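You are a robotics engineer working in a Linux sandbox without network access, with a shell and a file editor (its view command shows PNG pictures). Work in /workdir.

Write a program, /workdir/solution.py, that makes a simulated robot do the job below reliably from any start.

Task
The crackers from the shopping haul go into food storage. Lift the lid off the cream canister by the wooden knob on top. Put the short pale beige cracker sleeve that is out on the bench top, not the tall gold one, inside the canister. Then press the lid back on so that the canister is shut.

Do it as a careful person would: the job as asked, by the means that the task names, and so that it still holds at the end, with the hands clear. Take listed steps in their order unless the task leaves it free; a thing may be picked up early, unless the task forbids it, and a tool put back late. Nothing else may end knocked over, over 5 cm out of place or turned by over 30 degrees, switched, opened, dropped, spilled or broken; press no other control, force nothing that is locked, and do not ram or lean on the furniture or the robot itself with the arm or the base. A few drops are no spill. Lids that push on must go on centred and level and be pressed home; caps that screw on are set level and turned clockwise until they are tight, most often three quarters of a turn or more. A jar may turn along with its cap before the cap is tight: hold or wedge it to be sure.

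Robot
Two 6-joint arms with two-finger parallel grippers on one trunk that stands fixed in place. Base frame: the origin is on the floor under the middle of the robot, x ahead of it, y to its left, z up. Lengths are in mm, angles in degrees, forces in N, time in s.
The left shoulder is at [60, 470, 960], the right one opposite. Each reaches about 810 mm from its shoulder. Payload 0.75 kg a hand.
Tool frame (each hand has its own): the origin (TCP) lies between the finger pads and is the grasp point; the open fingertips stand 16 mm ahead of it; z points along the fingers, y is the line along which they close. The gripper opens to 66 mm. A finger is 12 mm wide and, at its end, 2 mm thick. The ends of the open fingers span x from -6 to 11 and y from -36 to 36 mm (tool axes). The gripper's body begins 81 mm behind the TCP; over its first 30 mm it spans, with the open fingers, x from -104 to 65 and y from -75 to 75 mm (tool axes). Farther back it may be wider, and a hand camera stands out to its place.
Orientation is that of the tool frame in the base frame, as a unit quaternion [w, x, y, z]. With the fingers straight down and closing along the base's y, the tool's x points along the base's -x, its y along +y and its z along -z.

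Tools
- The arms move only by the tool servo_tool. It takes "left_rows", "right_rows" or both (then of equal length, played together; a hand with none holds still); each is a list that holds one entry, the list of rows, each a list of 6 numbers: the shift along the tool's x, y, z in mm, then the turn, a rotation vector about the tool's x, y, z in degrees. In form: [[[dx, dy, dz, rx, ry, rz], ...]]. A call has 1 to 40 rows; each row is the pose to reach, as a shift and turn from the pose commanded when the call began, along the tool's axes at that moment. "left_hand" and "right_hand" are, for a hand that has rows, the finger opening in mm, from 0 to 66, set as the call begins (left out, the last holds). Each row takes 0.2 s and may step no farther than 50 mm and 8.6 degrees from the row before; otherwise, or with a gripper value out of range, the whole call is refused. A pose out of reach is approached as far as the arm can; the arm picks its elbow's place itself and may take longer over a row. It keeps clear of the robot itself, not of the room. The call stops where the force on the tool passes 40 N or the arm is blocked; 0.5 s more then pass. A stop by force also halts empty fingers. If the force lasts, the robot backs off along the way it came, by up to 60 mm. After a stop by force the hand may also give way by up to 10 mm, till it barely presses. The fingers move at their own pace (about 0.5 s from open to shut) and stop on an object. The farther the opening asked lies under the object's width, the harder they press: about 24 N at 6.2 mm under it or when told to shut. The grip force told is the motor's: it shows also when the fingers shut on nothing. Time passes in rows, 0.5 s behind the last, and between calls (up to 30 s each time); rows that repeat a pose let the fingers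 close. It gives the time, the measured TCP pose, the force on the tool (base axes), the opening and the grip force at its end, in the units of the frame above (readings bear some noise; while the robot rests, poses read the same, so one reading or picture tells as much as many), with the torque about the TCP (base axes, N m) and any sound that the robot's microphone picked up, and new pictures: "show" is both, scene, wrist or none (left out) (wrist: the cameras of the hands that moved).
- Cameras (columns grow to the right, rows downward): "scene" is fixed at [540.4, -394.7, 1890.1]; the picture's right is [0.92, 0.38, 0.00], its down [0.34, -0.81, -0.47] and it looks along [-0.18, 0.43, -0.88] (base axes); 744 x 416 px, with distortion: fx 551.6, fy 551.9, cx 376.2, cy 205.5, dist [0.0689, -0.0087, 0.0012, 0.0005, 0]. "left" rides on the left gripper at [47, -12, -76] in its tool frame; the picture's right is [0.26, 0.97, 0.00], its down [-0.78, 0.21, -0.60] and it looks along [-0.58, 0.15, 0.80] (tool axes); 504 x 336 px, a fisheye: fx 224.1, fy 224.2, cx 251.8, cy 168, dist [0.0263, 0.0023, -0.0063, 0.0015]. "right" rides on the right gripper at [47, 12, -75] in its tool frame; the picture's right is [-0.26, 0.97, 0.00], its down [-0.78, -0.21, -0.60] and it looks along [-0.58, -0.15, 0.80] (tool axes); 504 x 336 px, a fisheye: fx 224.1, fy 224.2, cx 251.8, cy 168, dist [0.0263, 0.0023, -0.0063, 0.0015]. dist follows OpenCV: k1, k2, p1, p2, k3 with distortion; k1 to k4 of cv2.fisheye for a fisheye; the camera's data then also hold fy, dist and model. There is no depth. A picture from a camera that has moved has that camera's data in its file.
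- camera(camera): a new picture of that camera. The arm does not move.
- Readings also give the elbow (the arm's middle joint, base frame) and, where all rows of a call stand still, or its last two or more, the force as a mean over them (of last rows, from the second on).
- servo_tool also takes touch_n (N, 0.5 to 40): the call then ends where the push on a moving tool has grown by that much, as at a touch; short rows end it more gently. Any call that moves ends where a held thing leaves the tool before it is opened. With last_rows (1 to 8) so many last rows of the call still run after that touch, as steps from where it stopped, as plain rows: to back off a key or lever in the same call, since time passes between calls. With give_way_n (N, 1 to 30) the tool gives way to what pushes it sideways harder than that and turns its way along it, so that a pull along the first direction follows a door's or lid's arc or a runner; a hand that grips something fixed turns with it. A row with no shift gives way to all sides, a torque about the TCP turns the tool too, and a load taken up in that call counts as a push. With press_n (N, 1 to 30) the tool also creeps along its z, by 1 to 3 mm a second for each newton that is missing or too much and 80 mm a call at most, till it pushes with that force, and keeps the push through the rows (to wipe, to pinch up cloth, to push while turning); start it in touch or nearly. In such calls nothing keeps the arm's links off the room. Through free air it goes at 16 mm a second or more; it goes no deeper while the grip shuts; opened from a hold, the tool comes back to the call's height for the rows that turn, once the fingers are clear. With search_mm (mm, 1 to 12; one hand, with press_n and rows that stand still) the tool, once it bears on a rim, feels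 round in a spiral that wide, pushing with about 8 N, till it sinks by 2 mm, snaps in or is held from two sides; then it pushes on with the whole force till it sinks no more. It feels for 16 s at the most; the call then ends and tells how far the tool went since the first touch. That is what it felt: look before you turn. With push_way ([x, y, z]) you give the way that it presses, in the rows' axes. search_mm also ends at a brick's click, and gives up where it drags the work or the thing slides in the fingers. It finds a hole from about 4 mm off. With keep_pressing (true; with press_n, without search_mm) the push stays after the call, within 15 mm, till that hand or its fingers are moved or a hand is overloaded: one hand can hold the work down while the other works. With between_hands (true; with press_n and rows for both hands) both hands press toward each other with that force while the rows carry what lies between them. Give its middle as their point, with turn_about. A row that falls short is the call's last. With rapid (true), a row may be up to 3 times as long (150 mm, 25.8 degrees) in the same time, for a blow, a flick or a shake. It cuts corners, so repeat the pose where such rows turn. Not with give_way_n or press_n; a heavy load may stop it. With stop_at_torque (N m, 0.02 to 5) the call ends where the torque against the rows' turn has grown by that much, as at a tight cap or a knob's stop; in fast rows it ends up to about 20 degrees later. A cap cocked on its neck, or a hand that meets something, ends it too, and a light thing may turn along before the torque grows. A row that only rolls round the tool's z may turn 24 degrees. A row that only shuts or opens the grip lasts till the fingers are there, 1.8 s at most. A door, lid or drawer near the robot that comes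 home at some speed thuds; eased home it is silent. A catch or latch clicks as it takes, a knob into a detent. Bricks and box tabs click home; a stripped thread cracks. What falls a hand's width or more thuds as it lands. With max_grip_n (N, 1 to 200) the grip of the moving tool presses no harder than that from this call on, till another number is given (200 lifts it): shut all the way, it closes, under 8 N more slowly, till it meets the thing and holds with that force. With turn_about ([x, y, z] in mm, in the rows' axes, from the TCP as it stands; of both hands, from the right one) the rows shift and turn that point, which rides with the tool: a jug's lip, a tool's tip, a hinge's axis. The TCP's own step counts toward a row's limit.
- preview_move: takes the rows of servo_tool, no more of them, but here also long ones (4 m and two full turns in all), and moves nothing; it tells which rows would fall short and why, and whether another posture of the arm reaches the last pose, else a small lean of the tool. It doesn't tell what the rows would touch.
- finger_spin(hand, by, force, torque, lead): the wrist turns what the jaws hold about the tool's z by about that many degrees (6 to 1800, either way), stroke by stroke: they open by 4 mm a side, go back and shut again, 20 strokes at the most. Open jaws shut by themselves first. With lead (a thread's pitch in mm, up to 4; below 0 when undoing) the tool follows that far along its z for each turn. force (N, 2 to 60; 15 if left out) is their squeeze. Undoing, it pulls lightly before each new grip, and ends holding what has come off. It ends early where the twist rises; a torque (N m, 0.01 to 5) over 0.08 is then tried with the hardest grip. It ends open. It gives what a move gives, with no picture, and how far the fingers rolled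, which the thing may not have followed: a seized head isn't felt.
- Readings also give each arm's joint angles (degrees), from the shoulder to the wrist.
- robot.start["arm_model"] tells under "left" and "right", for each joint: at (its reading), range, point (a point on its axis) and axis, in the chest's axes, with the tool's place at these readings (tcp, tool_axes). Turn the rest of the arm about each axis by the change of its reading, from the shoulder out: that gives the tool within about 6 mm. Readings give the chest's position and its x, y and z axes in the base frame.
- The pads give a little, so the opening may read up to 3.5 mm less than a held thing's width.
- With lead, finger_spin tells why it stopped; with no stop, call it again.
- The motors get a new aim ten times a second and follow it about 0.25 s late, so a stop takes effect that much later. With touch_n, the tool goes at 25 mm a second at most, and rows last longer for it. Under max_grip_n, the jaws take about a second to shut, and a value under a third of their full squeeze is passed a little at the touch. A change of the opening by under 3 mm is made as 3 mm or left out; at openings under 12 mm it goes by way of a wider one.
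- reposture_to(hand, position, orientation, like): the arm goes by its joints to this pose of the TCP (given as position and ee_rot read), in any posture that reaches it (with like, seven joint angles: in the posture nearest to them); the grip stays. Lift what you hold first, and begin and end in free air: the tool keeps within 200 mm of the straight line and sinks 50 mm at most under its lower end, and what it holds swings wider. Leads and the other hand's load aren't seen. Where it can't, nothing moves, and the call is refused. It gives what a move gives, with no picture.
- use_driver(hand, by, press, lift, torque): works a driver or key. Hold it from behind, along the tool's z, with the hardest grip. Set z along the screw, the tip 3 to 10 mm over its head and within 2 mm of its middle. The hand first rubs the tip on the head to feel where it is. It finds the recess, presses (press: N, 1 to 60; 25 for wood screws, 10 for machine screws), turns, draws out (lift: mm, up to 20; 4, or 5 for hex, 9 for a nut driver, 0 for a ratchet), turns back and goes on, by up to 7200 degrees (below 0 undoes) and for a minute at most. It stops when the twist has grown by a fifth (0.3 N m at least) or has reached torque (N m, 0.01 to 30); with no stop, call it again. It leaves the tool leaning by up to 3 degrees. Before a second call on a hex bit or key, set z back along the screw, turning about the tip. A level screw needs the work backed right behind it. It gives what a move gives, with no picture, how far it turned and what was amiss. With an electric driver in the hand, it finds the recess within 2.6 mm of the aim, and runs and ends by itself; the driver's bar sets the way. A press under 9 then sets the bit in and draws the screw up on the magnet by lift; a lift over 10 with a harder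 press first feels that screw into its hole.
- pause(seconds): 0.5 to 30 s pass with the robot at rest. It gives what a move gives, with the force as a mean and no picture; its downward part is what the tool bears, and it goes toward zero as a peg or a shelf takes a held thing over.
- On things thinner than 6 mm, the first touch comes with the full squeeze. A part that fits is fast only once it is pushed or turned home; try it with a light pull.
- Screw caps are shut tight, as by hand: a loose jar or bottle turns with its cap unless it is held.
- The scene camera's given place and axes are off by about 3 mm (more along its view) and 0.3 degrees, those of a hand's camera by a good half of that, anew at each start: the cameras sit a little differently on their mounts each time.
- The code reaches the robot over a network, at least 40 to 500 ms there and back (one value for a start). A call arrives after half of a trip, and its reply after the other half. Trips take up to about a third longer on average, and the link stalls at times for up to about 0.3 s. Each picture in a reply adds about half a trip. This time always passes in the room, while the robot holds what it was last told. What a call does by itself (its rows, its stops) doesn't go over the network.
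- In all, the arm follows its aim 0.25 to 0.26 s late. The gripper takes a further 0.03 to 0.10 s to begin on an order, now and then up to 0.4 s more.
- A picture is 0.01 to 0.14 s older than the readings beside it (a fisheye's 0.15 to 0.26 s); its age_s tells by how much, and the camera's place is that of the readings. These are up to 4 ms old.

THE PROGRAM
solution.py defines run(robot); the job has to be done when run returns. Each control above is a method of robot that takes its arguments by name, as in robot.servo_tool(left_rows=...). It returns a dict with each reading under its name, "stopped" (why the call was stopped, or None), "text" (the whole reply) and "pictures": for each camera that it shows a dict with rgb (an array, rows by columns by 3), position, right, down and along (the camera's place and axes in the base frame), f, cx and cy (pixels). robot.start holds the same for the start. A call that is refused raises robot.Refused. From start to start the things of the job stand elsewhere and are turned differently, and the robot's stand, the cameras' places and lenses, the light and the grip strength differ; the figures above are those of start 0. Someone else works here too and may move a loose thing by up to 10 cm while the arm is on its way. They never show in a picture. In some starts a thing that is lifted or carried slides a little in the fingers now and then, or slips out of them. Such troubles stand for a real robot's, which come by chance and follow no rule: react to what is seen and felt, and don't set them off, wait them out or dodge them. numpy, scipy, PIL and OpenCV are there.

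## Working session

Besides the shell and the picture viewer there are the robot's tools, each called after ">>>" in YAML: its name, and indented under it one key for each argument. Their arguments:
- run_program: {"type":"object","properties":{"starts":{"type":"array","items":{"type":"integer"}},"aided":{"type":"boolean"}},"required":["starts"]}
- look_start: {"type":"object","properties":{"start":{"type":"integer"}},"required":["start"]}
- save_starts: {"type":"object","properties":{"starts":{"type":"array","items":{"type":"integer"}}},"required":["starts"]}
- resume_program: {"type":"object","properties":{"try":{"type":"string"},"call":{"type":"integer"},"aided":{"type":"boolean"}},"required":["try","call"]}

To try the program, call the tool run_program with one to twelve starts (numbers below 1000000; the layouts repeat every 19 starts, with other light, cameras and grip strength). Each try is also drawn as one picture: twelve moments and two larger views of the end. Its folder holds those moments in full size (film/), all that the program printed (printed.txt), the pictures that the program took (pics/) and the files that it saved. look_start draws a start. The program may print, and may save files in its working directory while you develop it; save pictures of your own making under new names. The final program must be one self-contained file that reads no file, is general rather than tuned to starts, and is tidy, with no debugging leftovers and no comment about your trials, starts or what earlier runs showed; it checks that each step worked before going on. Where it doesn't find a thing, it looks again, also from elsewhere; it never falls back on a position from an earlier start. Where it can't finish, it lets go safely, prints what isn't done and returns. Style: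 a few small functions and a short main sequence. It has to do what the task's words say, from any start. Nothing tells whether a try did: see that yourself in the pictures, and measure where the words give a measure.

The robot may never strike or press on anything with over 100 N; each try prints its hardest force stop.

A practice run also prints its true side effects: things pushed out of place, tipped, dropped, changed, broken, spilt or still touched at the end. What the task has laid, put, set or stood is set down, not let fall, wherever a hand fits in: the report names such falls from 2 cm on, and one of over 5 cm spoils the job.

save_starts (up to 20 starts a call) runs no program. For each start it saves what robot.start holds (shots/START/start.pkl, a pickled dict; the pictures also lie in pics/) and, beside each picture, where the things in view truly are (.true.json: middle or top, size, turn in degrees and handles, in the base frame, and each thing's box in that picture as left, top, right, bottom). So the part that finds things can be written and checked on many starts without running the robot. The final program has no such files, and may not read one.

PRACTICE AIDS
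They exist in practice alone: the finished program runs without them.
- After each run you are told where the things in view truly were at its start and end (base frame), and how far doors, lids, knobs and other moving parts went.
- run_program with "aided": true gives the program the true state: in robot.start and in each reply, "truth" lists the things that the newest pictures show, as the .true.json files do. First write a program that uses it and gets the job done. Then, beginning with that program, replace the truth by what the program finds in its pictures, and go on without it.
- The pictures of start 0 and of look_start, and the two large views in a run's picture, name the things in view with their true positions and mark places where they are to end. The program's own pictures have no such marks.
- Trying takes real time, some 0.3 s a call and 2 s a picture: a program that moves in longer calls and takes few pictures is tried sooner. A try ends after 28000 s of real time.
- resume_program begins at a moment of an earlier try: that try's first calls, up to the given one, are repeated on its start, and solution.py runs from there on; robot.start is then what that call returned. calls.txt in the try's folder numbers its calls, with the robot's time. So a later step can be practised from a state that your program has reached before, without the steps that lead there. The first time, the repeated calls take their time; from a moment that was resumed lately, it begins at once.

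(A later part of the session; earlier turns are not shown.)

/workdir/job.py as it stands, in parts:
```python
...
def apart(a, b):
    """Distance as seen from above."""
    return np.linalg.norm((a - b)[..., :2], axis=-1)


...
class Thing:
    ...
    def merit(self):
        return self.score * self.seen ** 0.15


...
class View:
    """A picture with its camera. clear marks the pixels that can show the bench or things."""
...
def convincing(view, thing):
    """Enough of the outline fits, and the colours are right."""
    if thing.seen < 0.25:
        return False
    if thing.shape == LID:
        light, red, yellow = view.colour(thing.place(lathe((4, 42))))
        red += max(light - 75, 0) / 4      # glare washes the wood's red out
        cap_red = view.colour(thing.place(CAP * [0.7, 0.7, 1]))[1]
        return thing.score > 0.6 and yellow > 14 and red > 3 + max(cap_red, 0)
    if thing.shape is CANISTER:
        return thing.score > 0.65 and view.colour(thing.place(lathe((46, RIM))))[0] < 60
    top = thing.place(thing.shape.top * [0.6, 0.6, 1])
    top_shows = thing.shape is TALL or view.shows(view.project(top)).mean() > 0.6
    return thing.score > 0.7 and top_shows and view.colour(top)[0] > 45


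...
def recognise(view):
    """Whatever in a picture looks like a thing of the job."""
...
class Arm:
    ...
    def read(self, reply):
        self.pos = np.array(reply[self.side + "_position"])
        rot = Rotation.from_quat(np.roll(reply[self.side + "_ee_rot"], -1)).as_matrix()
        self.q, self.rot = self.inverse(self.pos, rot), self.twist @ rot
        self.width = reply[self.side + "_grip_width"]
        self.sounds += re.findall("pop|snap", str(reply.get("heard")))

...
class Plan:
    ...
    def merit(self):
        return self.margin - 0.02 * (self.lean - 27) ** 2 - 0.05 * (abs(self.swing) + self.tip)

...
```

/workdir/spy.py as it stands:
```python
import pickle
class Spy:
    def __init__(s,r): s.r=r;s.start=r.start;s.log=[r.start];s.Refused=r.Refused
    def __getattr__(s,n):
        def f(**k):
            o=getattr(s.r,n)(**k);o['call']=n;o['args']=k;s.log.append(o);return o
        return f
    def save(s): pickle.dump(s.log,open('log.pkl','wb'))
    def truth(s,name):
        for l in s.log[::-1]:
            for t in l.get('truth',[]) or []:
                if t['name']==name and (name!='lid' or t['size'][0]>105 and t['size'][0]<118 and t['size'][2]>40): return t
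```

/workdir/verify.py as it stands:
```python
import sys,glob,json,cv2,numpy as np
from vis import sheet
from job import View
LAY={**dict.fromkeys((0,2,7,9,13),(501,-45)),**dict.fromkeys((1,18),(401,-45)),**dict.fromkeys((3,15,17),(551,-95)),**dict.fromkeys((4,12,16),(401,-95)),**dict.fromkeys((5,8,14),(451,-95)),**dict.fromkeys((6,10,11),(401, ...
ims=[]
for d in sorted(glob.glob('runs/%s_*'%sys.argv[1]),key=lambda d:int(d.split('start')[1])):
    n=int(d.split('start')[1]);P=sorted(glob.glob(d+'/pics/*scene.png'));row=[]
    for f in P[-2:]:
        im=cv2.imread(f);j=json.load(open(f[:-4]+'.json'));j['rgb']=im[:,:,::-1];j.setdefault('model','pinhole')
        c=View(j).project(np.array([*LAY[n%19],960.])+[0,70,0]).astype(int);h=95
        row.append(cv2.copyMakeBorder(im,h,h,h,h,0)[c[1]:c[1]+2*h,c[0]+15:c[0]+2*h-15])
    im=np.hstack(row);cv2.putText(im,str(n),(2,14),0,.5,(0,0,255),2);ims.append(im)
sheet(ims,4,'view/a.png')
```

```bash
cd /workdir && ls shots | sort -n | tr '\n' ' '; ls shots/200 shots/200/pics; cat stub_dev.py; cat summ.py; cat devrun.py
```

```text
0 1 2 3 4 5 6 7 8 9 10 11 12 13 14 15 16 17 18 200 201 202 203 204 205 206 207 208 209 210 211 212 213 214 215 216 217 218 219 shots/200:
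pics
start.pkl

shots/200/pics:
000_left.json
000_left.png
000_left.true.json
000_right.json
000_right.png
000_right.true.json
000_scene.json
000_scene.png
000_scene.true.json
import sys
sys.path.insert(0,'/workdir')
from devrun import run
import re,sys,glob,pickle,numpy as np
for d in sorted(glob.glob('runs/%s_*'%sys.argv[1])):
    T=open(d+'/dev.txt').read().splitlines();o=[]
    for l in T:
        m=re.search(r'PICK (\w)\w+ (\w+).*lean (\S+).*margin (\S+)',l)
        if m: o.append('%s:%s %s m%.0f'%(m[1],m[2][:3],m[3],float(m[4])))
        if 'SETBACK' in l: o.append('!!'+re.sub('the .* arm was stopped.*left the tool','SLIP',l.split('SETBACK')[1].split('|')[0].strip())[:40]+'@'+l.split()[0])
        if 'STOP' in l and 'left the tool' not in l: o.append('STOP@'+l.split()[0])
        m=re.search(r'touch err.*w (\S+).*lid (\S+) can (\S+) slv (\S+)',l)
        if m:
            lid,can,slv=[np.array(re.split('[,/]',m[k]),int) for k in (2,3,4)]
            if 30<float(m[1])<50 and abs(slv-can)[:2].max()<45: o.append('drop %d'%(slv[2]-924))
            if float(m[1])<30 and abs(lid-can)[:2].max()<20: o.append('(%d,%d,%d/%d)'%(*(lid-can)[:2],lid[2]-1003,lid[3]))
    print(d[9:],'views',''.join(re.findall(r'survey (\d)',' '.join(T))),' '.join(o))
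import importlib,pickle,time,sys,traceback
import numpy as np
import job as J
from spy import Spy
np.set_printoptions(precision=1,suppress=True,linewidth=200)
def run(robot,entry=None):
    robot=Spy(robot);ev=[]
    def T():
        o=''
        for n,k in (('lid','lid'),('canister','can'),('chicken cracker sleeve','slv')):
            t=robot.truth(n)
            if t: o+=' %s %d,%d,%d/%d'%(k,*t['centre'],t['tilt'])
        return o and ' |'+o
    out=open('dev.txt','w')
    def P(*a): print('%3d'%(len(robot.log)-1),*a,T(),file=out,flush=True)
    def th(t): return '%s %s r%s %.2f/%.2f'%(t.shape.name,t.pos,J.rotvec(t.rot),t.score,t.seen)
    def wrap(cls,name,after):
        f=getattr(cls,name)
        def g(*a,**k):
            t0=time.process_time()
            r=f(*a,**k);after(r,time.process_time()-t0,*a,**k);return r
        setattr(cls,name,g)
    def view(v,dt,arm): ev.append((len(robot.log)-1,'view',arm.twist.copy(),arm.pos.copy(),v.clear>0.5))
    wrap(J.Arm,'view',view)
    wrap(J.Arm,'level',lambda r,dt,arm,t:(P('   see',th(t),'tcp',arm.pos,'q2 %.0f'%arm.q[2]),ev.append((len(robot.log)-1,'see',t.shape.name,t.pos,t.rot))))
    wrap(J.Job,'check_hold',lambda r,dt,job,arm:P('   held',th(r),'in hand',arm.held.pos,'w',arm.width))
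    wrap(J.Job,'survey',lambda r,dt,job,*w:P('survey %d views %.1fs'%(len(job.views),dt),'; '.join('%s %s %.2f'%(t.shape.name[:5],t.pos.round().astype(int),t.score) for t in job.things.values())))
    tf=J.Job.track
    def track(job,arm,thing,half=0,tilt=0.3):
        ev.append((len(robot.log),'track',[k for k,v in vars(J).items() if v is thing.shape][0],thing.pos,thing.rot,half,tilt));return tf(job,arm,thing,half,tilt)
    J.Job.track=track
    f=J.Job.pick
    def pick(job,p,*a,**k):
        P('PICK',p.arm.side,p.thing.shape.name,'az %.0f lean %.0f+%.0f swing %.0f margin %.1f'%(p.azimuth,p.lean,p.tip,p.swing,p.margin),'goal',p.goal);return f(job,p,*a,**k)
    J.Job.pick=pick
    def line(r,dt,arm,pos,rot,step=15,touching=False):
        if touching or arm.held is not None and step==8: P('   %s'%('touch' if touching else 'settle'),'err',arm.pos-pos,'w',arm.width,arm.sounds[-1:])
    wrap(J.Arm,'line',line)
    init=J.Setback.__init__
    def si(self,*a): P('SETBACK',*a);Exception.__init__(self,*a)
    J.Setback.__init__=si
    def sent(r,dt,arm,*a,**k):
        if r: P('STOP',r[:70],'q2 %.0f'%arm.q[2])
    wrap(J.Arm,'send',sent)
    try: (entry or J.run)(robot)
    except Exception:
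        P(traceback.format_exc());print('CRASH',traceback.format_exc().splitlines()[-1])
    finally:
        P('end');robot.save();pickle.dump(ev,open('ev.pkl','wb'))
```

>>> save_starts:
  starts: [220,221,222,223,224,225,226,227,228,229,230,231,232,233,234,235,236,237,238,239]

```text
shots/220: start.pkl, pics/000_scene.true.json, pics/000_right.true.json, pics/000_left.true.json
shots/221: start.pkl, pics/000_scene.true.json, pics/000_right.true.json, pics/000_left.true.json
shots/222: start.pkl, pics/000_scene.true.json, pics/000_right.true.json, pics/000_left.true.json
shots/223: start.pkl, pics/000_scene.true.json, pics/000_right.true.json, pics/000_left.true.json
shots/224: start.pkl, pics/000_scene.true.json, pics/000_right.true.json, pics/000_left.true.json
shots/225: start.pkl, pics/000_scene.true.json, pics/000_right.true.json, pics/000_left.true.json
shots/226: start.pkl, pics/000_scene.true.json, pics/000_right.true.json, pics/000_left.true.json
shots/227: start.pkl, pics/000_scene.true.json, pics/000_right.true.json, pics/000_left.true.json
shots/228: start.pkl, pics/000_scene.true.json, pics/000_right.true.json, pics/000_left.true.json
shots/229: start.pkl, pics/000_scene.true.json, pics/000_right.true.json, pics/000_left.true.json
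shots/230: start.pkl, pics/000_scene.true.json, pics/000_right.true.json, pics/000_left.true.json
shots/231: start.pkl, pics/000_scene.true.json, pics/000_right.true.json, pics/000_left.true.json
shots/232: start.pkl, pics/000_scene.true.json, pics/000_right.true.json, pics/000_left.true.json
shots/233: start.pkl, pics/000_scene.true.json, pics/000_right.true.json, pics/000_left.true.json
shots/234: start.pkl, pics/000_scene.true.json, pics/000_right.true.json, pics/000_left.true.json
shots/235: start.pkl, pics/000_scene.true.json, pics/000_right.true.json, pics/000_left.true.json
shots/236: start.pkl, pics/000_scene.true.json, pics/000_right.true.json, pics/000_left.true.json
shots/237: start.pkl, pics/000_scene.true.json, pics/000_right.true.json, pics/000_left.true.json
shots/238: start.pkl, pics/000_scene.true.json, pics/000_right.true.json, pics/000_left.true.json
shots/239: start.pkl, pics/000_scene.true.json, pics/000_right.true.json, pics/000_left.true.json
```

>>> save_starts:
  starts: [240,241,242,243,244,245,246,247,248,249,250,251,252,253,254,255,256,257,258,259]

```text
shots/240: start.pkl, pics/000_scene.true.json, pics/000_right.true.json, pics/000_left.true.json
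shots/241: start.pkl, pics/000_scene.true.json, pics/000_right.true.json, pics/000_left.true.json
shots/242: start.pkl, pics/000_scene.true.json, pics/000_right.true.json, pics/000_left.true.json
shots/243: start.pkl, pics/000_scene.true.json, pics/000_right.true.json, pics/000_left.true.json
shots/244: start.pkl, pics/000_scene.true.json, pics/000_right.true.json, pics/000_left.true.json
shots/245: start.pkl, pics/000_scene.true.json, pics/000_right.true.json, pics/000_left.true.json
shots/246: start.pkl, pics/000_scene.true.json, pics/000_right.true.json, pics/000_left.true.json
shots/247: start.pkl, pics/000_scene.true.json, pics/000_right.true.json, pics/000_left.true.json
shots/248: start.pkl, pics/000_scene.true.json, pics/000_right.true.json, pics/000_left.true.json
shots/249: start.pkl, pics/000_scene.true.json, pics/000_right.true.json, pics/000_left.true.json
shots/250: start.pkl, pics/000_scene.true.json, pics/000_right.true.json, pics/000_left.true.json
shots/251: start.pkl, pics/000_scene.true.json, pics/000_right.true.json, pics/000_left.true.json
shots/252: start.pkl, pics/000_scene.true.json, pics/000_right.true.json, pics/000_left.true.json
shots/253: start.pkl, pics/000_scene.true.json, pics/000_right.true.json, pics/000_left.true.json
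shots/254: start.pkl, pics/000_scene.true.json, pics/000_right.true.json, pics/000_left.true.json
shots/255: start.pkl, pics/000_scene.true.json, pics/000_right.true.json, pics/000_left.true.json
shots/256: start.pkl, pics/000_scene.true.json, pics/000_right.true.json, pics/000_left.true.json
shots/257: start.pkl, pics/000_scene.true.json, pics/000_right.true.json, pics/000_left.true.json
shots/258: start.pkl, pics/000_scene.true.json, pics/000_right.true.json, pics/000_left.true.json
shots/259: start.pkl, pics/000_scene.true.json, pics/000_right.true.json, pics/000_left.true.json
```

>>> save_starts:
  starts: [260,261,262,263,264,265,266,267,268,269,270,271,272,273,274,275,276,277,278,279]

```text
shots/260: start.pkl, pics/000_scene.true.json, pics/000_right.true.json, pics/000_left.true.json
shots/261: start.pkl, pics/000_scene.true.json, pics/000_right.true.json, pics/000_left.true.json
shots/262: start.pkl, pics/000_scene.true.json, pics/000_right.true.json, pics/000_left.true.json
shots/263: start.pkl, pics/000_scene.true.json, pics/000_right.true.json, pics/000_left.true.json
shots/264: start.pkl, pics/000_scene.true.json, pics/000_right.true.json, pics/000_left.true.json
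shots/265: start.pkl, pics/000_scene.true.json, pics/000_right.true.json, pics/000_left.true.json
shots/266: start.pkl, pics/000_scene.true.json, pics/000_right.true.json, pics/000_left.true.json
shots/267: start.pkl, pics/000_scene.true.json, pics/000_right.true.json, pics/000_left.true.json
shots/268: start.pkl, pics/000_scene.true.json, pics/000_right.true.json, pics/000_left.true.json
shots/269: start.pkl, pics/000_scene.true.json, pics/000_right.true.json, pics/000_left.true.json
shots/270: start.pkl, pics/000_scene.true.json, pics/000_right.true.json, pics/000_left.true.json
shots/271: start.pkl, pics/000_scene.true.json, pics/000_right.true.json, pics/000_left.true.json
shots/272: start.pkl, pics/000_scene.true.json, pics/000_right.true.json, pics/000_left.true.json
shots/273: start.pkl, pics/000_scene.true.json, pics/000_right.true.json, pics/000_left.true.json
shots/274: start.pkl, pics/000_scene.true.json, pics/000_right.true.json, pics/000_left.true.json
shots/275: start.pkl, pics/000_scene.true.json, pics/000_right.true.json, pics/000_left.true.json
shots/276: start.pkl, pics/000_scene.true.json, pics/000_right.true.json, pics/000_left.true.json
shots/277: start.pkl, pics/000_scene.true.json, pics/000_right.true.json, pics/000_left.true.json
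shots/278: start.pkl, pics/000_scene.true.json, pics/000_right.true.json, pics/000_left.true.json
shots/279: start.pkl, pics/000_scene.true.json, pics/000_right.true.json, pics/000_left.true.json
```

>>> save_starts:
  starts: [280,281,282,283,284,285,286,287,288,289,290,291,292,293,294,295,296,297,298,299]

```text
shots/280: start.pkl, pics/000_scene.true.json, pics/000_right.true.json, pics/000_left.true.json
shots/281: start.pkl, pics/000_scene.true.json, pics/000_right.true.json, pics/000_left.true.json
shots/282: start.pkl, pics/000_scene.true.json, pics/000_right.true.json, pics/000_left.true.json
shots/283: start.pkl, pics/000_scene.true.json, pics/000_right.true.json, pics/000_left.true.json
shots/284: start.pkl, pics/000_scene.true.json, pics/000_right.true.json, pics/000_left.true.json
shots/285: start.pkl, pics/000_scene.true.json, pics/000_right.true.json, pics/000_left.true.json
shots/286: start.pkl, pics/000_scene.true.json, pics/000_right.true.json, pics/000_left.true.json
shots/287: start.pkl, pics/000_scene.true.json, pics/000_right.true.json, pics/000_left.true.json
shots/288: start.pkl, pics/000_scene.true.json, pics/000_right.true.json, pics/000_left.true.json
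shots/289: start.pkl, pics/000_scene.true.json, pics/000_right.true.json, pics/000_left.true.json
shots/290: start.pkl, pics/000_scene.true.json, pics/000_right.true.json, pics/000_left.true.json
shots/291: start.pkl, pics/000_scene.true.json, pics/000_right.true.json, pics/000_left.true.json
shots/292: start.pkl, pics/000_scene.true.json, pics/000_right.true.json, pics/000_left.true.json
shots/293: start.pkl, pics/000_scene.true.json, pics/000_right.true.json, pics/000_left.true.json
shots/294: start.pkl, pics/000_scene.true.json, pics/000_right.true.json, pics/000_left.true.json
shots/295: start.pkl, pics/000_scene.true.json, pics/000_right.true.json, pics/000_left.true.json
shots/296: start.pkl, pics/000_scene.true.json, pics/000_right.true.json, pics/000_left.true.json
shots/297: start.pkl, pics/000_scene.true.json, pics/000_right.true.json, pics/000_left.true.json
shots/298: start.pkl, pics/000_scene.true.json, pics/000_right.true.json, pics/000_left.true.json
shots/299: start.pkl, pics/000_scene.true.json, pics/000_right.true.json, pics/000_left.true.json
```

>>> save_starts:
  starts: [300,301,302,303,304,305,306,307,308,309,310,311,312,313,314,315,316,317,318,319]

```text
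shots/300: start.pkl, pics/000_scene.true.json, pics/000_right.true.json, pics/000_left.true.json
shots/301: start.pkl, pics/000_scene.true.json, pics/000_right.true.json, pics/000_left.true.json
shots/302: start.pkl, pics/000_scene.true.json, pics/000_right.true.json, pics/000_left.true.json
shots/303: start.pkl, pics/000_scene.true.json, pics/000_right.true.json, pics/000_left.true.json
shots/304: start.pkl, pics/000_scene.true.json, pics/000_right.true.json, pics/000_left.true.json
shots/305: start.pkl, pics/000_scene.true.json, pics/000_right.true.json, pics/000_left.true.json
shots/306: start.pkl, pics/000_scene.true.json, pics/000_right.true.json, pics/000_left.true.json
shots/307: start.pkl, pics/000_scene.true.json, pics/000_right.true.json, pics/000_left.true.json
shots/308: start.pkl, pics/000_scene.true.json, pics/000_right.true.json, pics/000_left.true.json
shots/309: start.pkl, pics/000_scene.true.json, pics/000_right.true.json, pics/000_left.true.json
shots/310: start.pkl, pics/000_scene.true.json, pics/000_right.true.json, pics/000_left.true.json
shots/311: start.pkl, pics/000_scene.true.json, pics/000_right.true.json, pics/000_left.true.json
shots/312: start.pkl, pics/000_scene.true.json, pics/000_right.true.json, pics/000_left.true.json
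shots/313: start.pkl, pics/000_scene.true.json, pics/000_right.true.json, pics/000_left.true.json
shots/314: start.pkl, pics/000_scene.true.json, pics/000_right.true.json, pics/000_left.true.json
shots/315: start.pkl, pics/000_scene.true.json, pics/000_right.true.json, pics/000_left.true.json
shots/316: start.pkl, pics/000_scene.true.json, pics/000_right.true.json, pics/000_left.true.json
shots/317: start.pkl, pics/000_scene.true.json, pics/000_right.true.json, pics/000_left.true.json
shots/318: start.pkl, pics/000_scene.true.json, pics/000_right.true.json, pics/000_left.true.json
shots/319: start.pkl, pics/000_scene.true.json, pics/000_right.true.json, pics/000_left.true.json
```

>>> save_starts:
  starts: [320,321,322,323,324,325,326,327,328,329,330,331,332,333,334,335,336,337,338,339]

```text
shots/320: start.pkl, pics/000_scene.true.json, pics/000_right.true.json, pics/000_left.true.json
shots/321: start.pkl, pics/000_scene.true.json, pics/000_right.true.json, pics/000_left.true.json
shots/322: start.pkl, pics/000_scene.true.json, pics/000_right.true.json, pics/000_left.true.json
shots/323: start.pkl, pics/000_scene.true.json, pics/000_right.true.json, pics/000_left.true.json
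shots/324: start.pkl, pics/000_scene.true.json, pics/000_right.true.json, pics/000_left.true.json
shots/325: start.pkl, pics/000_scene.true.json, pics/000_right.true.json, pics/000_left.true.json
shots/326: start.pkl, pics/000_scene.true.json, pics/000_right.true.json, pics/000_left.true.json
shots/327: start.pkl, pics/000_scene.true.json, pics/000_right.true.json, pics/000_left.true.json
shots/328: start.pkl, pics/000_scene.true.json, pics/000_right.true.json, pics/000_left.true.json
shots/329: start.pkl, pics/000_scene.true.json, pics/000_right.true.json, pics/000_left.true.json
shots/330: start.pkl, pics/000_scene.true.json, pics/000_right.true.json, pics/000_left.true.json
shots/331: start.pkl, pics/000_scene.true.json, pics/000_right.true.json, pics/000_left.true.json
shots/332: start.pkl, pics/000_scene.true.json, pics/000_right.true.json, pics/000_left.true.json
shots/333: start.pkl, pics/000_scene.true.json, pics/000_right.true.json, pics/000_left.true.json
shots/334: start.pkl, pics/000_scene.true.json, pics/000_right.true.json, pics/000_left.true.json
shots/335: start.pkl, pics/000_scene.true.json, pics/000_right.true.json, pics/000_left.true.json
shots/336: start.pkl, pics/000_scene.true.json, pics/000_right.true.json, pics/000_left.true.json
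shots/337: start.pkl, pics/000_scene.true.json, pics/000_right.true.json, pics/000_left.true.json
shots/338: start.pkl, pics/000_scene.true.json, pics/000_right.true.json, pics/000_left.true.json
shots/339: start.pkl, pics/000_scene.true.json, pics/000_right.true.json, pics/000_left.true.json
```

>>> save_starts:
  starts: [340,341,342,343,344,345,346,347,348,349,350,351,352,353,354,355,356,357,358,359]

```text
shots/340: start.pkl, pics/000_scene.true.json, pics/000_right.true.json, pics/000_left.true.json
shots/341: start.pkl, pics/000_scene.true.json, pics/000_right.true.json, pics/000_left.true.json
shots/342: start.pkl, pics/000_scene.true.json, pics/000_right.true.json, pics/000_left.true.json
shots/343: start.pkl, pics/000_scene.true.json, pics/000_right.true.json, pics/000_left.true.json
shots/344: start.pkl, pics/000_scene.true.json, pics/000_right.true.json, pics/000_left.true.json
shots/345: start.pkl, pics/000_scene.true.json, pics/000_right.true.json, pics/000_left.true.json
shots/346: start.pkl, pics/000_scene.true.json, pics/000_right.true.json, pics/000_left.true.json
shots/347: start.pkl, pics/000_scene.true.json, pics/000_right.true.json, pics/000_left.true.json
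shots/348: start.pkl, pics/000_scene.true.json, pics/000_right.true.json, pics/000_left.true.json
shots/349: start.pkl, pics/000_scene.true.json, pics/000_right.true.json, pics/000_left.true.json
shots/350: start.pkl, pics/000_scene.true.json, pics/000_right.true.json, pics/000_left.true.json
shots/351: start.pkl, pics/000_scene.true.json, pics/000_right.true.json, pics/000_left.true.json
shots/352: start.pkl, pics/000_scene.true.json, pics/000_right.true.json, pics/000_left.true.json
shots/353: start.pkl, pics/000_scene.true.json, pics/000_right.true.json, pics/000_left.true.json
shots/354: start.pkl, pics/000_scene.true.json, pics/000_right.true.json, pics/000_left.true.json
shots/355: start.pkl, pics/000_scene.true.json, pics/000_right.true.json, pics/000_left.true.json
shots/356: start.pkl, pics/000_scene.true.json, pics/000_right.true.json, pics/000_left.true.json
shots/357: start.pkl, pics/000_scene.true.json, pics/000_right.true.json, pics/000_left.true.json
shots/358: start.pkl, pics/000_scene.true.json, pics/000_right.true.json, pics/000_left.true.json
shots/359: start.pkl, pics/000_scene.true.json, pics/000_right.true.json, pics/000_left.true.json
```

```bash
cd /workdir && cat > tails.py <<'E'
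import glob,cv2,numpy as np,pickle,os
S={}
for d in glob.glob('shots/*')+glob.glob('runs/*'):
    n=int(d.split('start')[-1].split('/')[-1].split('_')[0]) if 'runs' in d else int(d.split('/')[1])
    if n in S or not os.path.exists(d+'/pics/000_right.png'): continue
    S[n]={}
    for c in ('scene','left','right'):
        im=cv2.imread(f'{d}/pics/000_{c}.png').astype(np.float32)
        lab=cv2.cvtColor(cv2.GaussianBlur(im/255,(0,0),1),cv2.COLOR_BGR2Lab)
        L=lab[...,0];m=L>np.percentile(L,80)
        sat=(cv2.GaussianBlur(im.min(2),(0,0),1.2)>250).mean()
        g=im.mean(2);noise=np.median(np.abs(g-cv2.GaussianBlur(g,(0,0),1))[(L>15)&(L<90)])
        gx=np.hypot(*np.gradient(g));g2=np.hypot(*np.gradient(cv2.GaussianBlur(g,(0,0),2)))
        sharp=np.percentile(gx,99.5)/np.percentile(g2,99.5)
        S[n][c]=(np.median(L[m]),sat,np.median(lab[...,1][m]),np.median(lab[...,2][m]),noise,sharp,d)
pickle.dump(S,open('tails.pkl','wb'))
print(len(S))
for c in ('right','left','scene'):
    for k,name,sg in ((1,'sat',-1),(0,'dark',1),(2,'red',-1),(2,'green',1),(3,'yellow',-1),(3,'blue',1),(4,'noise',-1),(5,'blur',1)):
        o=sorted(S,key=lambda n:sg*S[n][c][k])[:10 if name=='sat' else 6]
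        print(c,name,' '.join('%d:%.2f'%(n,S[n][c][k]) if name in('sat','blur','noise') else '%d:%.0f'%(n,S[n][c][k]) for n in o))
E
python tails.py
```

```text
270
right sat 117:0.20 272:0.09 240:0.09 358:0.06 44:0.06 313:0.06 14:0.05 345:0.04 218:0.04 3:0.04
right dark 9:56 108:59 263:60 309:63 344:63 92:63
right red 294:8 354:4 281:4 106:4 74:4 222:4
right green 340:-5 250:-4 90:-4 101:-4 280:-3 111:-3
right yellow 43:17 294:16 203:16 16:14 343:14 2:12
right blue 340:-6 227:-4 91:-4 45:-4 312:-3 102:-3
right noise 60:1.60 290:1.57 319:1.55 314:1.53 354:1.53 309:1.53
right blur 5150:1.73 275:1.75 68:1.76 280:1.78 259:1.79 291:1.79
left sat 359:0.22 338:0.18 75:0.16 278:0.09 58:0.08 17:0.07 102:0.06 122:0.06 325:0.05 51:0.05
left dark 249:57 350:58 63:62 329:67 229:67 307:68
left red 330:6 42:5 354:5 355:4 324:4 225:4
left green 214:-5 67:-5 241:-4 346:-4 252:-4 46:-3
left yellow 71:18 260:16 74:16 231:14 262:14 203:14
left blue 67:-6 108:-5 201:-5 297:-3 227:-3 72:-2
left noise 209:1.90 49:1.90 338:1.89 70:1.83 321:1.79 74:1.77
left blur 243:1.74 105:1.75 220:1.76 323:1.77 86:1.77 239:1.79
scene sat 117:0.32 313:0.11 283:0.07 121:0.06 243:0.03 5:0.03 284:0.02 276:0.02 73:0.02 6:0.02
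scene dark 309:47 329:59 34:64 111:64 271:65 280:65
scene red 227:6 218:6 63:5 106:5 241:5 74:4
scene green 349:-5 200:-4 119:-4 64:-4 49:-3 276:-3
scene yellow 267:17 213:16 74:15 88:15 322:14 262:13
scene blue 349:-7 901234:-7 47:-6 81:-6 64:-6 297:-5
scene noise 301:1.50 101:1.49 67:1.48 239:1.47 0:1.45 42:1.44
scene blur 102:2.06 281:2.06 340:2.14 261:2.16 303:2.17 103:2.20
```

```bash
cd /workdir && cp job.py job_v7.py && python - <<'E'
s=open('job.py').read()
a="        red += max(light - 75, 0) / 4      # glare washes the wood's red out\n"
b="        red += max(light - 78, 0)      # glare turns the wood from reddish to yellow\n"
assert a in s
open('job.py','w').write(s.replace(a,b))
E
cat > t_false.py <<'E'
import sys,glob,json,cv2,numpy as np,importlib
from multiprocessing import Pool
from verify_lay import LAY
J=importlib.import_module(sys.argv[1])
def load(f):
    im=cv2.imread(f);j=json.load(open(f[:-4]+'.json'));j['rgb']=np.ascontiguousarray(im[:,:,::-1]);return j
def one(a):
    n,f=a;cv2.setNumThreads(1)
    v=J.View(load(f))
    if v.on_hand: v.clear=1-cv2.dilate((v.lab[...,0]<36).astype(np.float32),np.ones((7,7)))
    C=np.array([*LAY[n%19],860.]);true={'lid':C,'canister':C,'short sleeve':C+[-20,200,0],'tall sleeve':C+[-10,370,0]}
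    hit=set();bad=[]
    for t in J.recognise(v):
        ok=J.apart(t.pos,true[t.shape.name])<(60 if v.on_hand else 20) and t.shape is not J.LID and t.shape is not J.CANISTER
        if ok: hit.add(t.shape.name)
        elif J.apart(t.pos,C)>70: bad.append('%s@%d,%d:%.2f'%(t.shape.name[:4],*(t.pos-C)[:2],t.merit()))
    return n,f,hit,bad
if __name__=='__main__':
    jobs=[(int(f.split('/')[1]),f) for f in glob.glob('shots/*/pics/000_scene.png')]
    jobs+=[(117,f) for f in sorted(glob.glob('runs/031_start117/pics/*.png'))[3:15]]
    with Pool() as p: R=p.map(one,jobs)
    for k in ('lid','short sleeve','tall sleeve'): print(k,'found',sum(k in r[2] for r in R),'of',len(R))
    print('false',[(r[0],r[1][-13:-4],sorted(set(r[3]))[:3]) for r in R if any(b[:3] in('lid','can') for b in r[3])])
    print('false sleeves',sum(any(b[:3]=='sho' for b in r[3]) for r in R))
    print([(r[1][-13:-4],[h[:2] for h in r[2]]) for r in R if r[0]==117])
E
sed -n 4p verify.py > verify_lay.py; nproc; time python t_false.py job_v7; python t_false.py job; cp stub_dev.py solution.py
```

```text
2
lid found 182 of 191
short sleeve found 183 of 191
tall sleeve found 142 of 191
false [(220, '000_scene', ['lid@19,-83:0.63'])]
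false sleeves 31
[('011_scene', ['sh']), ('/013_left', ['ta', 'sh']), ('016_right', []), ('/019_left', ['ta', 'li', 'sh']), ('026_right', ['sh']), ('032_scene', ['sh']), ('/034_left', ['ta', 'li', 'sh']), ('037_right', []), ('/040_left', ['ta', 'li', 'sh']), ('045_right', []), ('/051_left', ['ta', 'li', 'sh']), ('058_right', ['ta'])]
lid found 185 of 191
short sleeve found 183 of 191
tall sleeve found 142 of 191
false [(220, '000_scene', ['lid@19,-83:0.63'])]
false sleeves 31
[('011_scene', ['li', 'sh']), ('/013_left', ['ta', 'sh']), ('016_right', []), ('/019_left', ['ta', 'sh', 'li']), ('026_right', ['sh']), ('032_scene', ['li', 'sh']), ('/034_left', ['ta', 'sh', 'li']), ('037_right', []), ('/040_left', ['ta', 'sh', 'li']), ('045_right', []), ('/051_left', ['ta', 'sh', 'li']), ('058_right', ['ta', 'li'])]
real	1m47.734s
user	3m25.364s
sys	0m2.834s
```

>>> run_program:
  starts: [117,272,240,313,359,338,309,294]
  aided: true

```text
start 117: the program ran to its end; ended at 630 s after 208 calls; force stops 0; side effects: none; picture: runs/040_start117/film.png
truly, at the start (base frame, mm): canister middle [551.0, -95.0, 927.0], turned -90.0 degrees; chicken cracker sleeve middle [531.0, 105.0, 920.0], turned -90.0 degrees; lid middle [551.0, -95.0, 1003.0], turned -90.0 degrees; butter cracker sleeve middle [541.0, 275.0, 959.0], turned -90.0 degrees
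truly, at the end (base frame, mm): canister middle [553.0, -97.0, 927.0], turned -90.0 degrees; chicken cracker sleeve middle [466.0, 6.0, 920.0], turned -90.0 degrees; butter cracker sleeve middle [541.0, 275.0, 959.0], turned -90.0 degrees; lid middle [552.0, -274.0, 882.0], turned -90.0 degrees
truly, parts that move: clip turns from 0 (shut) to 100 (open) degrees: 0 at the start, 0 to 0 on the way, 0 at the end; ink pad lid turns from 0 (shut) to 180 (open) degrees: -0 at the start, -0 to -0 on the way, -0 at the end; print key slides from 0 (shut) to 3 (open) mm: -0 at the start, -0 to -0 on the way, -0 at the end; bench scale tare button slides from 0 (shut) to 2 (open) mm: -0 at the start, -0 to -0 on the way, -0 at the end; right bench cupboard door turns from 0 (shut) to 108 (open) degrees: 0 at the start, 0 to 0 on the way, 0 at the end; cash key slides from 0 (shut) to 3 (open) mm: -0 at the start, -0 to -0 on the way, -0 at the end; total key slides from 0 (shut) to 3 (open) mm: -0 at the start, -0 to -0 on the way, -0 at the end; no sale key slides from 0 (shut) to 3 (open) mm: -0 at the start, -0 to -0 on the way, -0 at the end
Starting over: the short sleeve has moved
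Starting over: the short sleeve has moved
Starting over: the short sleeve has moved
Starting over: the short sleeve has moved
Starting over: the short sleeve has moved
Starting over: the short sleeve has moved
Starting over: the short sleeve has moved
Not done: putting the sleeve in, pressing the lid on - the short sleeve has moved

start 272: the program ran to its end; ended at 375 s after 159 calls; force stops 0; side effects: none; picture: runs/040_start272/film.png
truly, at the start (base frame, mm): canister middle [401.0, -145.0, 927.0], turned -90.0 degrees; chicken cracker sleeve middle [381.0, 55.0, 920.0], turned -90.0 degrees; lid middle [401.0, -145.0, 1003.0], turned -90.0 degrees; butter cracker sleeve middle [391.0, 225.0, 959.0], turned -90.0 degrees; flap middle [578.0, 657.0, 1072.0], turned to -0.0 degrees (shut 0.0, open 170.0); butter cracker box middle [578.0, 657.0, 966.0], turned 84.0 degrees; flap middle [668.0, 627.0, 1050.0], turned to -0.0 degrees (shut 0.0, open 170.0); bench scale tare button middle [564.0, -305.0, 879.0], slid to -0.0 (shut 0.0, open 2.0); cash drawer middle [417.0, 420.0, 749.0], slid to 0.0 (shut 0.0, open 270.0); clip middle [612.0, -365.0, 928.0], turned to 0.0 degrees (shut 0.0, open 100.0)
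truly, at the end (base frame, mm): canister middle [400.0, -152.0, 927.0], turned -90.0 degrees; butter cracker sleeve middle [391.0, 225.0, 959.0], turned -90.0 degrees; lid middle [400.0, -152.0, 1003.0], turned -95.0 degrees; clip middle [612.0, -365.0, 928.0], turned to 0.0 degrees (shut 0.0, open 100.0); flap middle [578.0, 657.0, 1072.0], turned to -0.0 degrees (shut 0.0, open 170.0); bench scale tare button middle [564.0, -305.0, 879.0], slid to -0.0 (shut 0.0, open 2.0); large food tub lid middle [620.0, -510.0, 936.0], turned -87.0 degrees
truly, parts that move: flap turns from 0 (shut) to 170 (open) degrees: -0 at the start, -0 to -0 on the way, -0 at the end; flap turns from 0 (shut) to 170 (open) degrees: -0 at the start, -0 to -0 on the way, -0 at the end; bench scale tare button slides from 0 (shut) to 2 (open) mm: -0 at the start, -0 to -0 on the way, -0 at the end; cash drawer slides from 0 (shut) to 270 (open) mm: 0 at the start, 0 to 0 on the way, 0 at the end; clip turns from 0 (shut) to 100 (open) degrees: 0 at the start, 0 to 0 on the way, 0 at the end; flap turns from 0 (shut) to 170 (open) degrees: -0 at the start, -0 to -0 on the way, -0 at the end; ink pad lid turns from 0 (shut) to 180 (open) degrees: -0 at the start, -0 to -0 on the way, -0 at the end; cash key slides from 0 (shut) to 3 (open) mm: -0 at the start, -0 to -0 on the way, -0 at the end

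start 240: the program ran to its end; ended at 424 s after 165 calls; force stops 0; side effects: none; picture: runs/040_start240/film.png
truly, at the start (base frame, mm): canister middle [401.0, -95.0, 927.0], turned -90.0 degrees; chicken cracker sleeve middle [381.0, 105.0, 920.0], turned -90.0 degrees; lid middle [401.0, -95.0, 1003.0], turned -90.0 degrees; butter cracker sleeve middle [391.0, 275.0, 959.0], turned -90.0 degrees; flap middle [578.0, 707.0, 1072.0], turned to -0.0 degrees (shut 0.0, open 170.0); butter cracker box middle [578.0, 707.0, 966.0], turned 84.0 degrees; flap middle [668.0, 677.0, 1050.0], turned to -0.0 degrees (shut 0.0, open 170.0); cash drawer middle [417.0, 470.0, 749.0], slid to 0.0 (shut 0.0, open 270.0)
truly, at the end (base frame, mm): canister middle [402.0, -91.0, 927.0], turned -91.0 degrees; butter cracker sleeve middle [391.0, 275.0, 959.0], turned -90.0 degrees; lid middle [402.0, -91.0, 1003.0], turned -89.0 degrees; clip middle [612.0, -315.0, 928.0], turned to 0.0 degrees (shut 0.0, open 100.0); large food tub lid middle [620.0, -460.0, 936.0], turned -87.0 degrees; bench scale tare button middle [564.0, -255.0, 879.0], slid to -0.0 (shut 0.0, open 2.0); flap middle [578.0, 707.0, 1072.0], turned to -0.0 degrees (shut 0.0, open 170.0)
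truly, parts that move: flap turns from 0 (shut) to 170 (open) degrees: -0 at the start, -0 to -0 on the way, -0 at the end; flap turns from 0 (shut) to 170 (open) degrees: -0 at the start, -0 to -0 on the way, -0 at the end; cash drawer slides from 0 (shut) to 270 (open) mm: 0 at the start, 0 to 0 on the way, 0 at the end; flap turns from 0 (shut) to 170 (open) degrees: -0 at the start, -0 to -0 on the way, -0 at the end; bench scale tare button slides from 0 (shut) to 2 (open) mm: -0 at the start, -0 to -0 on the way, -0 at the end; clip turns from 0 (shut) to 100 (open) degrees: 0 at the start, 0 to 0 on the way, 0 at the end; ink pad lid turns from 0 (shut) to 180 (open) degrees: -0 at the start, -0 to -0 on the way, -0 at the end; print key slides from 0 (shut) to 3 (open) mm: -0 at the start, -0 to -0 on the way, -0 at the end

start 313: the program ran to its end; ended at 427 s after 169 calls; force stops 0; side effects: none; picture: runs/040_start313/film.png
truly, at the start (base frame, mm): canister middle [501.0, -45.0, 927.0], turned -90.0 degrees; chicken cracker sleeve middle [481.0, 155.0, 920.0], turned -90.0 degrees; lid middle [501.0, -45.0, 1003.0], turned -90.0 degrees; butter cracker sleeve middle [491.0, 325.0, 959.0], turned -90.0 degrees
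truly, at the end (base frame, mm): canister middle [502.0, -45.0, 927.0], turned -90.0 degrees; butter cracker sleeve middle [491.0, 325.0, 959.0], turned -90.0 degrees; lid middle [502.0, -45.0, 1003.0], turned -90.0 degrees
truly, parts that move: clip turns from 0 (shut) to 100 (open) degrees: 0 at the start, 0 to 0 on the way, 0 at the end; ink pad lid turns from 0 (shut) to 180 (open) degrees: -0 at the start, -0 to -0 on the way, -0 at the end; bench scale tare button slides from 0 (shut) to 2 (open) mm: -0 at the start, -0 to -0 on the way, -0 at the end; print key slides from 0 (shut) to 3 (open) mm: -0 at the start, -0 to -0 on the way, -0 at the end; right bench cupboard door turns from 0 (shut) to 108 (open) degrees: 0 at the start, 0 to 0 on the way, 0 at the end; cash key slides from 0 (shut) to 3 (open) mm: -0 at the start, -0 to -0 on the way, -0 at the end; total key slides from 0 (shut) to 3 (open) mm: -0 at the start, -0 to -0 on the way, -0 at the end; no sale key slides from 0 (shut) to 3 (open) mm: -0 at the start, -0 to -0 on the way, -0 at the end

start 359: the program ran to its end; ended at 565 s after 210 calls; force stops 0; side effects: none; picture: runs/040_start359/film.png
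truly, at the start (base frame, mm): canister middle [551.0, -95.0, 927.0], turned -90.0 degrees; chicken cracker sleeve middle [531.0, 105.0, 920.0], turned -90.0 degrees; lid middle [551.0, -95.0, 1003.0], turned -90.0 degrees; butter cracker sleeve middle [541.0, 275.0, 959.0], turned -90.0 degrees
truly, at the end (base frame, mm): canister middle [553.0, -94.0, 927.0], turned -90.0 degrees; butter cracker sleeve middle [541.0, 275.0, 959.0], turned -90.0 degrees; lid middle [553.0, -94.0, 1003.0], turned -91.0 degrees
truly, parts that move: bench scale tare button slides from 0 (shut) to 2 (open) mm: -0 at the start, -0 to -0 on the way, -0 at the end; clip turns from 0 (shut) to 100 (open) degrees: 0 at the start, 0 to 0 on the way, 0 at the end; ink pad lid turns from 0 (shut) to 180 (open) degrees: -0 at the start, -0 to -0 on the way, -0 at the end; right bench cupboard door turns from 0 (shut) to 108 (open) degrees: 0 at the start, 0 to 0 on the way, 0 at the end; cash key slides from 0 (shut) to 3 (open) mm: -0 at the start, -0 to -0 on the way, -0 at the end; total key slides from 0 (shut) to 3 (open) mm: -0 at the start, -0 to -0 on the way, -0 at the end; no sale key slides from 0 (shut) to 3 (open) mm: -0 at the start, -0 to -0 on the way, -0 at the end; clear key slides from 0 (shut) to 3 (open) mm: -0 at the start, -0 to -0 on the way, -0 at the end
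Starting over: the short sleeve has moved
Starting over: the short sleeve has moved

start 338: the program ran to its end; ended at 438 s after 172 calls; force stops 0; side effects: none; picture: runs/040_start338/film.png
truly, at the start (base frame, mm): canister middle [551.0, -95.0, 927.0], turned -90.0 degrees; chicken cracker sleeve middle [531.0, 105.0, 920.0], turned -90.0 degrees; lid middle [551.0, -95.0, 1003.0], turned -90.0 degrees; butter cracker sleeve middle [541.0, 275.0, 959.0], turned -90.0 degrees
truly, at the end (base frame, mm): canister middle [554.0, -93.0, 927.0], turned -91.0 degrees; butter cracker sleeve middle [541.0, 275.0, 959.0], turned -90.0 degrees; lid middle [554.0, -93.0, 1003.0], turned -89.0 degrees
truly, parts that move: bench scale tare button slides from 0 (shut) to 2 (open) mm: -0 at the start, -0 to -0 on the way, -0 at the end; clip turns from 0 (shut) to 100 (open) degrees: 0 at the start, 0 to 0 on the way, 0 at the end; ink pad lid turns from 0 (shut) to 180 (open) degrees: -0 at the start, -0 to -0 on the way, -0 at the end; print key slides from 0 (shut) to 3 (open) mm: -0 at the start, -0 to -0 on the way, -0 at the end; right bench cupboard door turns from 0 (shut) to 108 (open) degrees: 0 at the start, 0 to 0 on the way, 0 at the end; cash key slides from 0 (shut) to 3 (open) mm: -0 at the start, -0 to -0 on the way, -0 at the end; total key slides from 0 (shut) to 3 (open) mm: -0 at the start, -0 to -0 on the way, -0 at the end; no sale key slides from 0 (shut) to 3 (open) mm: -0 at the start, -0 to -0 on the way, -0 at the end

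start 309: the program ran to its end; ended at 457 s after 172 calls; force stops 0; side effects: none; picture: runs/040_start309/film.png
truly, at the start (base frame, mm): canister middle [451.0, -95.0, 927.0], turned -90.0 degrees; chicken cracker sleeve middle [431.0, 105.0, 920.0], turned -90.0 degrees; lid middle [451.0, -95.0, 1003.0], turned -90.0 degrees; butter cracker sleeve middle [441.0, 275.0, 959.0], turned -90.0 degrees
truly, at the end (base frame, mm): canister middle [450.0, -94.0, 927.0], turned -90.0 degrees; butter cracker sleeve middle [441.0, 275.0, 959.0], turned -90.0 degrees; lid middle [450.0, -94.0, 1003.0], turned -90.0 degrees
truly, parts that move: bench scale tare button slides from 0 (shut) to 2 (open) mm: -0 at the start, -0 to -0 on the way, -0 at the end; clip turns from 0 (shut) to 100 (open) degrees: 0 at the start, 0 to 0 on the way, 0 at the end; ink pad lid turns from 0 (shut) to 180 (open) degrees: -0 at the start, -0 to -0 on the way, -0 at the end; right bench cupboard door turns from 0 (shut) to 108 (open) degrees: 0 at the start, 0 to 0 on the way, 0 at the end; cash key slides from 0 (shut) to 3 (open) mm: -0 at the start, -0 to -0 on the way, -0 at the end; total key slides from 0 (shut) to 3 (open) mm: -0 at the start, -0 to -0 on the way, -0 at the end; no sale key slides from 0 (shut) to 3 (open) mm: -0 at the start, -0 to -0 on the way, -0 at the end; print key slides from 0 (shut) to 3 (open) mm: -0 at the start, -0 to -0 on the way, -0 at the end

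start 294: the program ran to its end; ended at 418 s after 166 calls; force stops 0; side effects: none; picture: runs/040_start294/film.png
truly, at the start (base frame, mm): canister middle [501.0, -45.0, 927.0], turned -90.0 degrees; chicken cracker sleeve middle [481.0, 155.0, 920.0], turned -90.0 degrees; lid middle [501.0, -45.0, 1003.0], turned -90.0 degrees; butter cracker sleeve middle [491.0, 325.0, 959.0], turned -90.0 degrees
truly, at the end (base frame, mm): canister middle [500.0, -42.0, 927.0], turned -90.0 degrees; butter cracker sleeve middle [491.0, 325.0, 959.0], turned -90.0 degrees; lid middle [500.0, -42.0, 1003.0], turned -90.0 degrees
truly, parts that move: clip turns from 0 (shut) to 100 (open) degrees: 0 at the start, 0 to 0 on the way, 0 at the end; bench scale tare button slides from 0 (shut) to 2 (open) mm: -0 at the start, -0 to -0 on the way, -0 at the end; ink pad lid turns from 0 (shut) to 180 (open) degrees: -0 at the start, -0 to -0 on the way, -0 at the end; right bench cupboard door turns from 0 (shut) to 108 (open) degrees: 0 at the start, 0 to 0 on the way, 0 at the end; cash key slides from 0 (shut) to 3 (open) mm: -0 at the start, -0 to -0 on the way, -0 at the end; total key slides from 0 (shut) to 3 (open) mm: -0 at the start, -0 to -0 on the way, -0 at the end; no sale key slides from 0 (shut) to 3 (open) mm: -0 at the start, -0 to -0 on the way, -0 at the end; print key slides from 0 (shut) to 3 (open) mm: -0 at the start, -0 to -0 on the way, -0 at the end
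```

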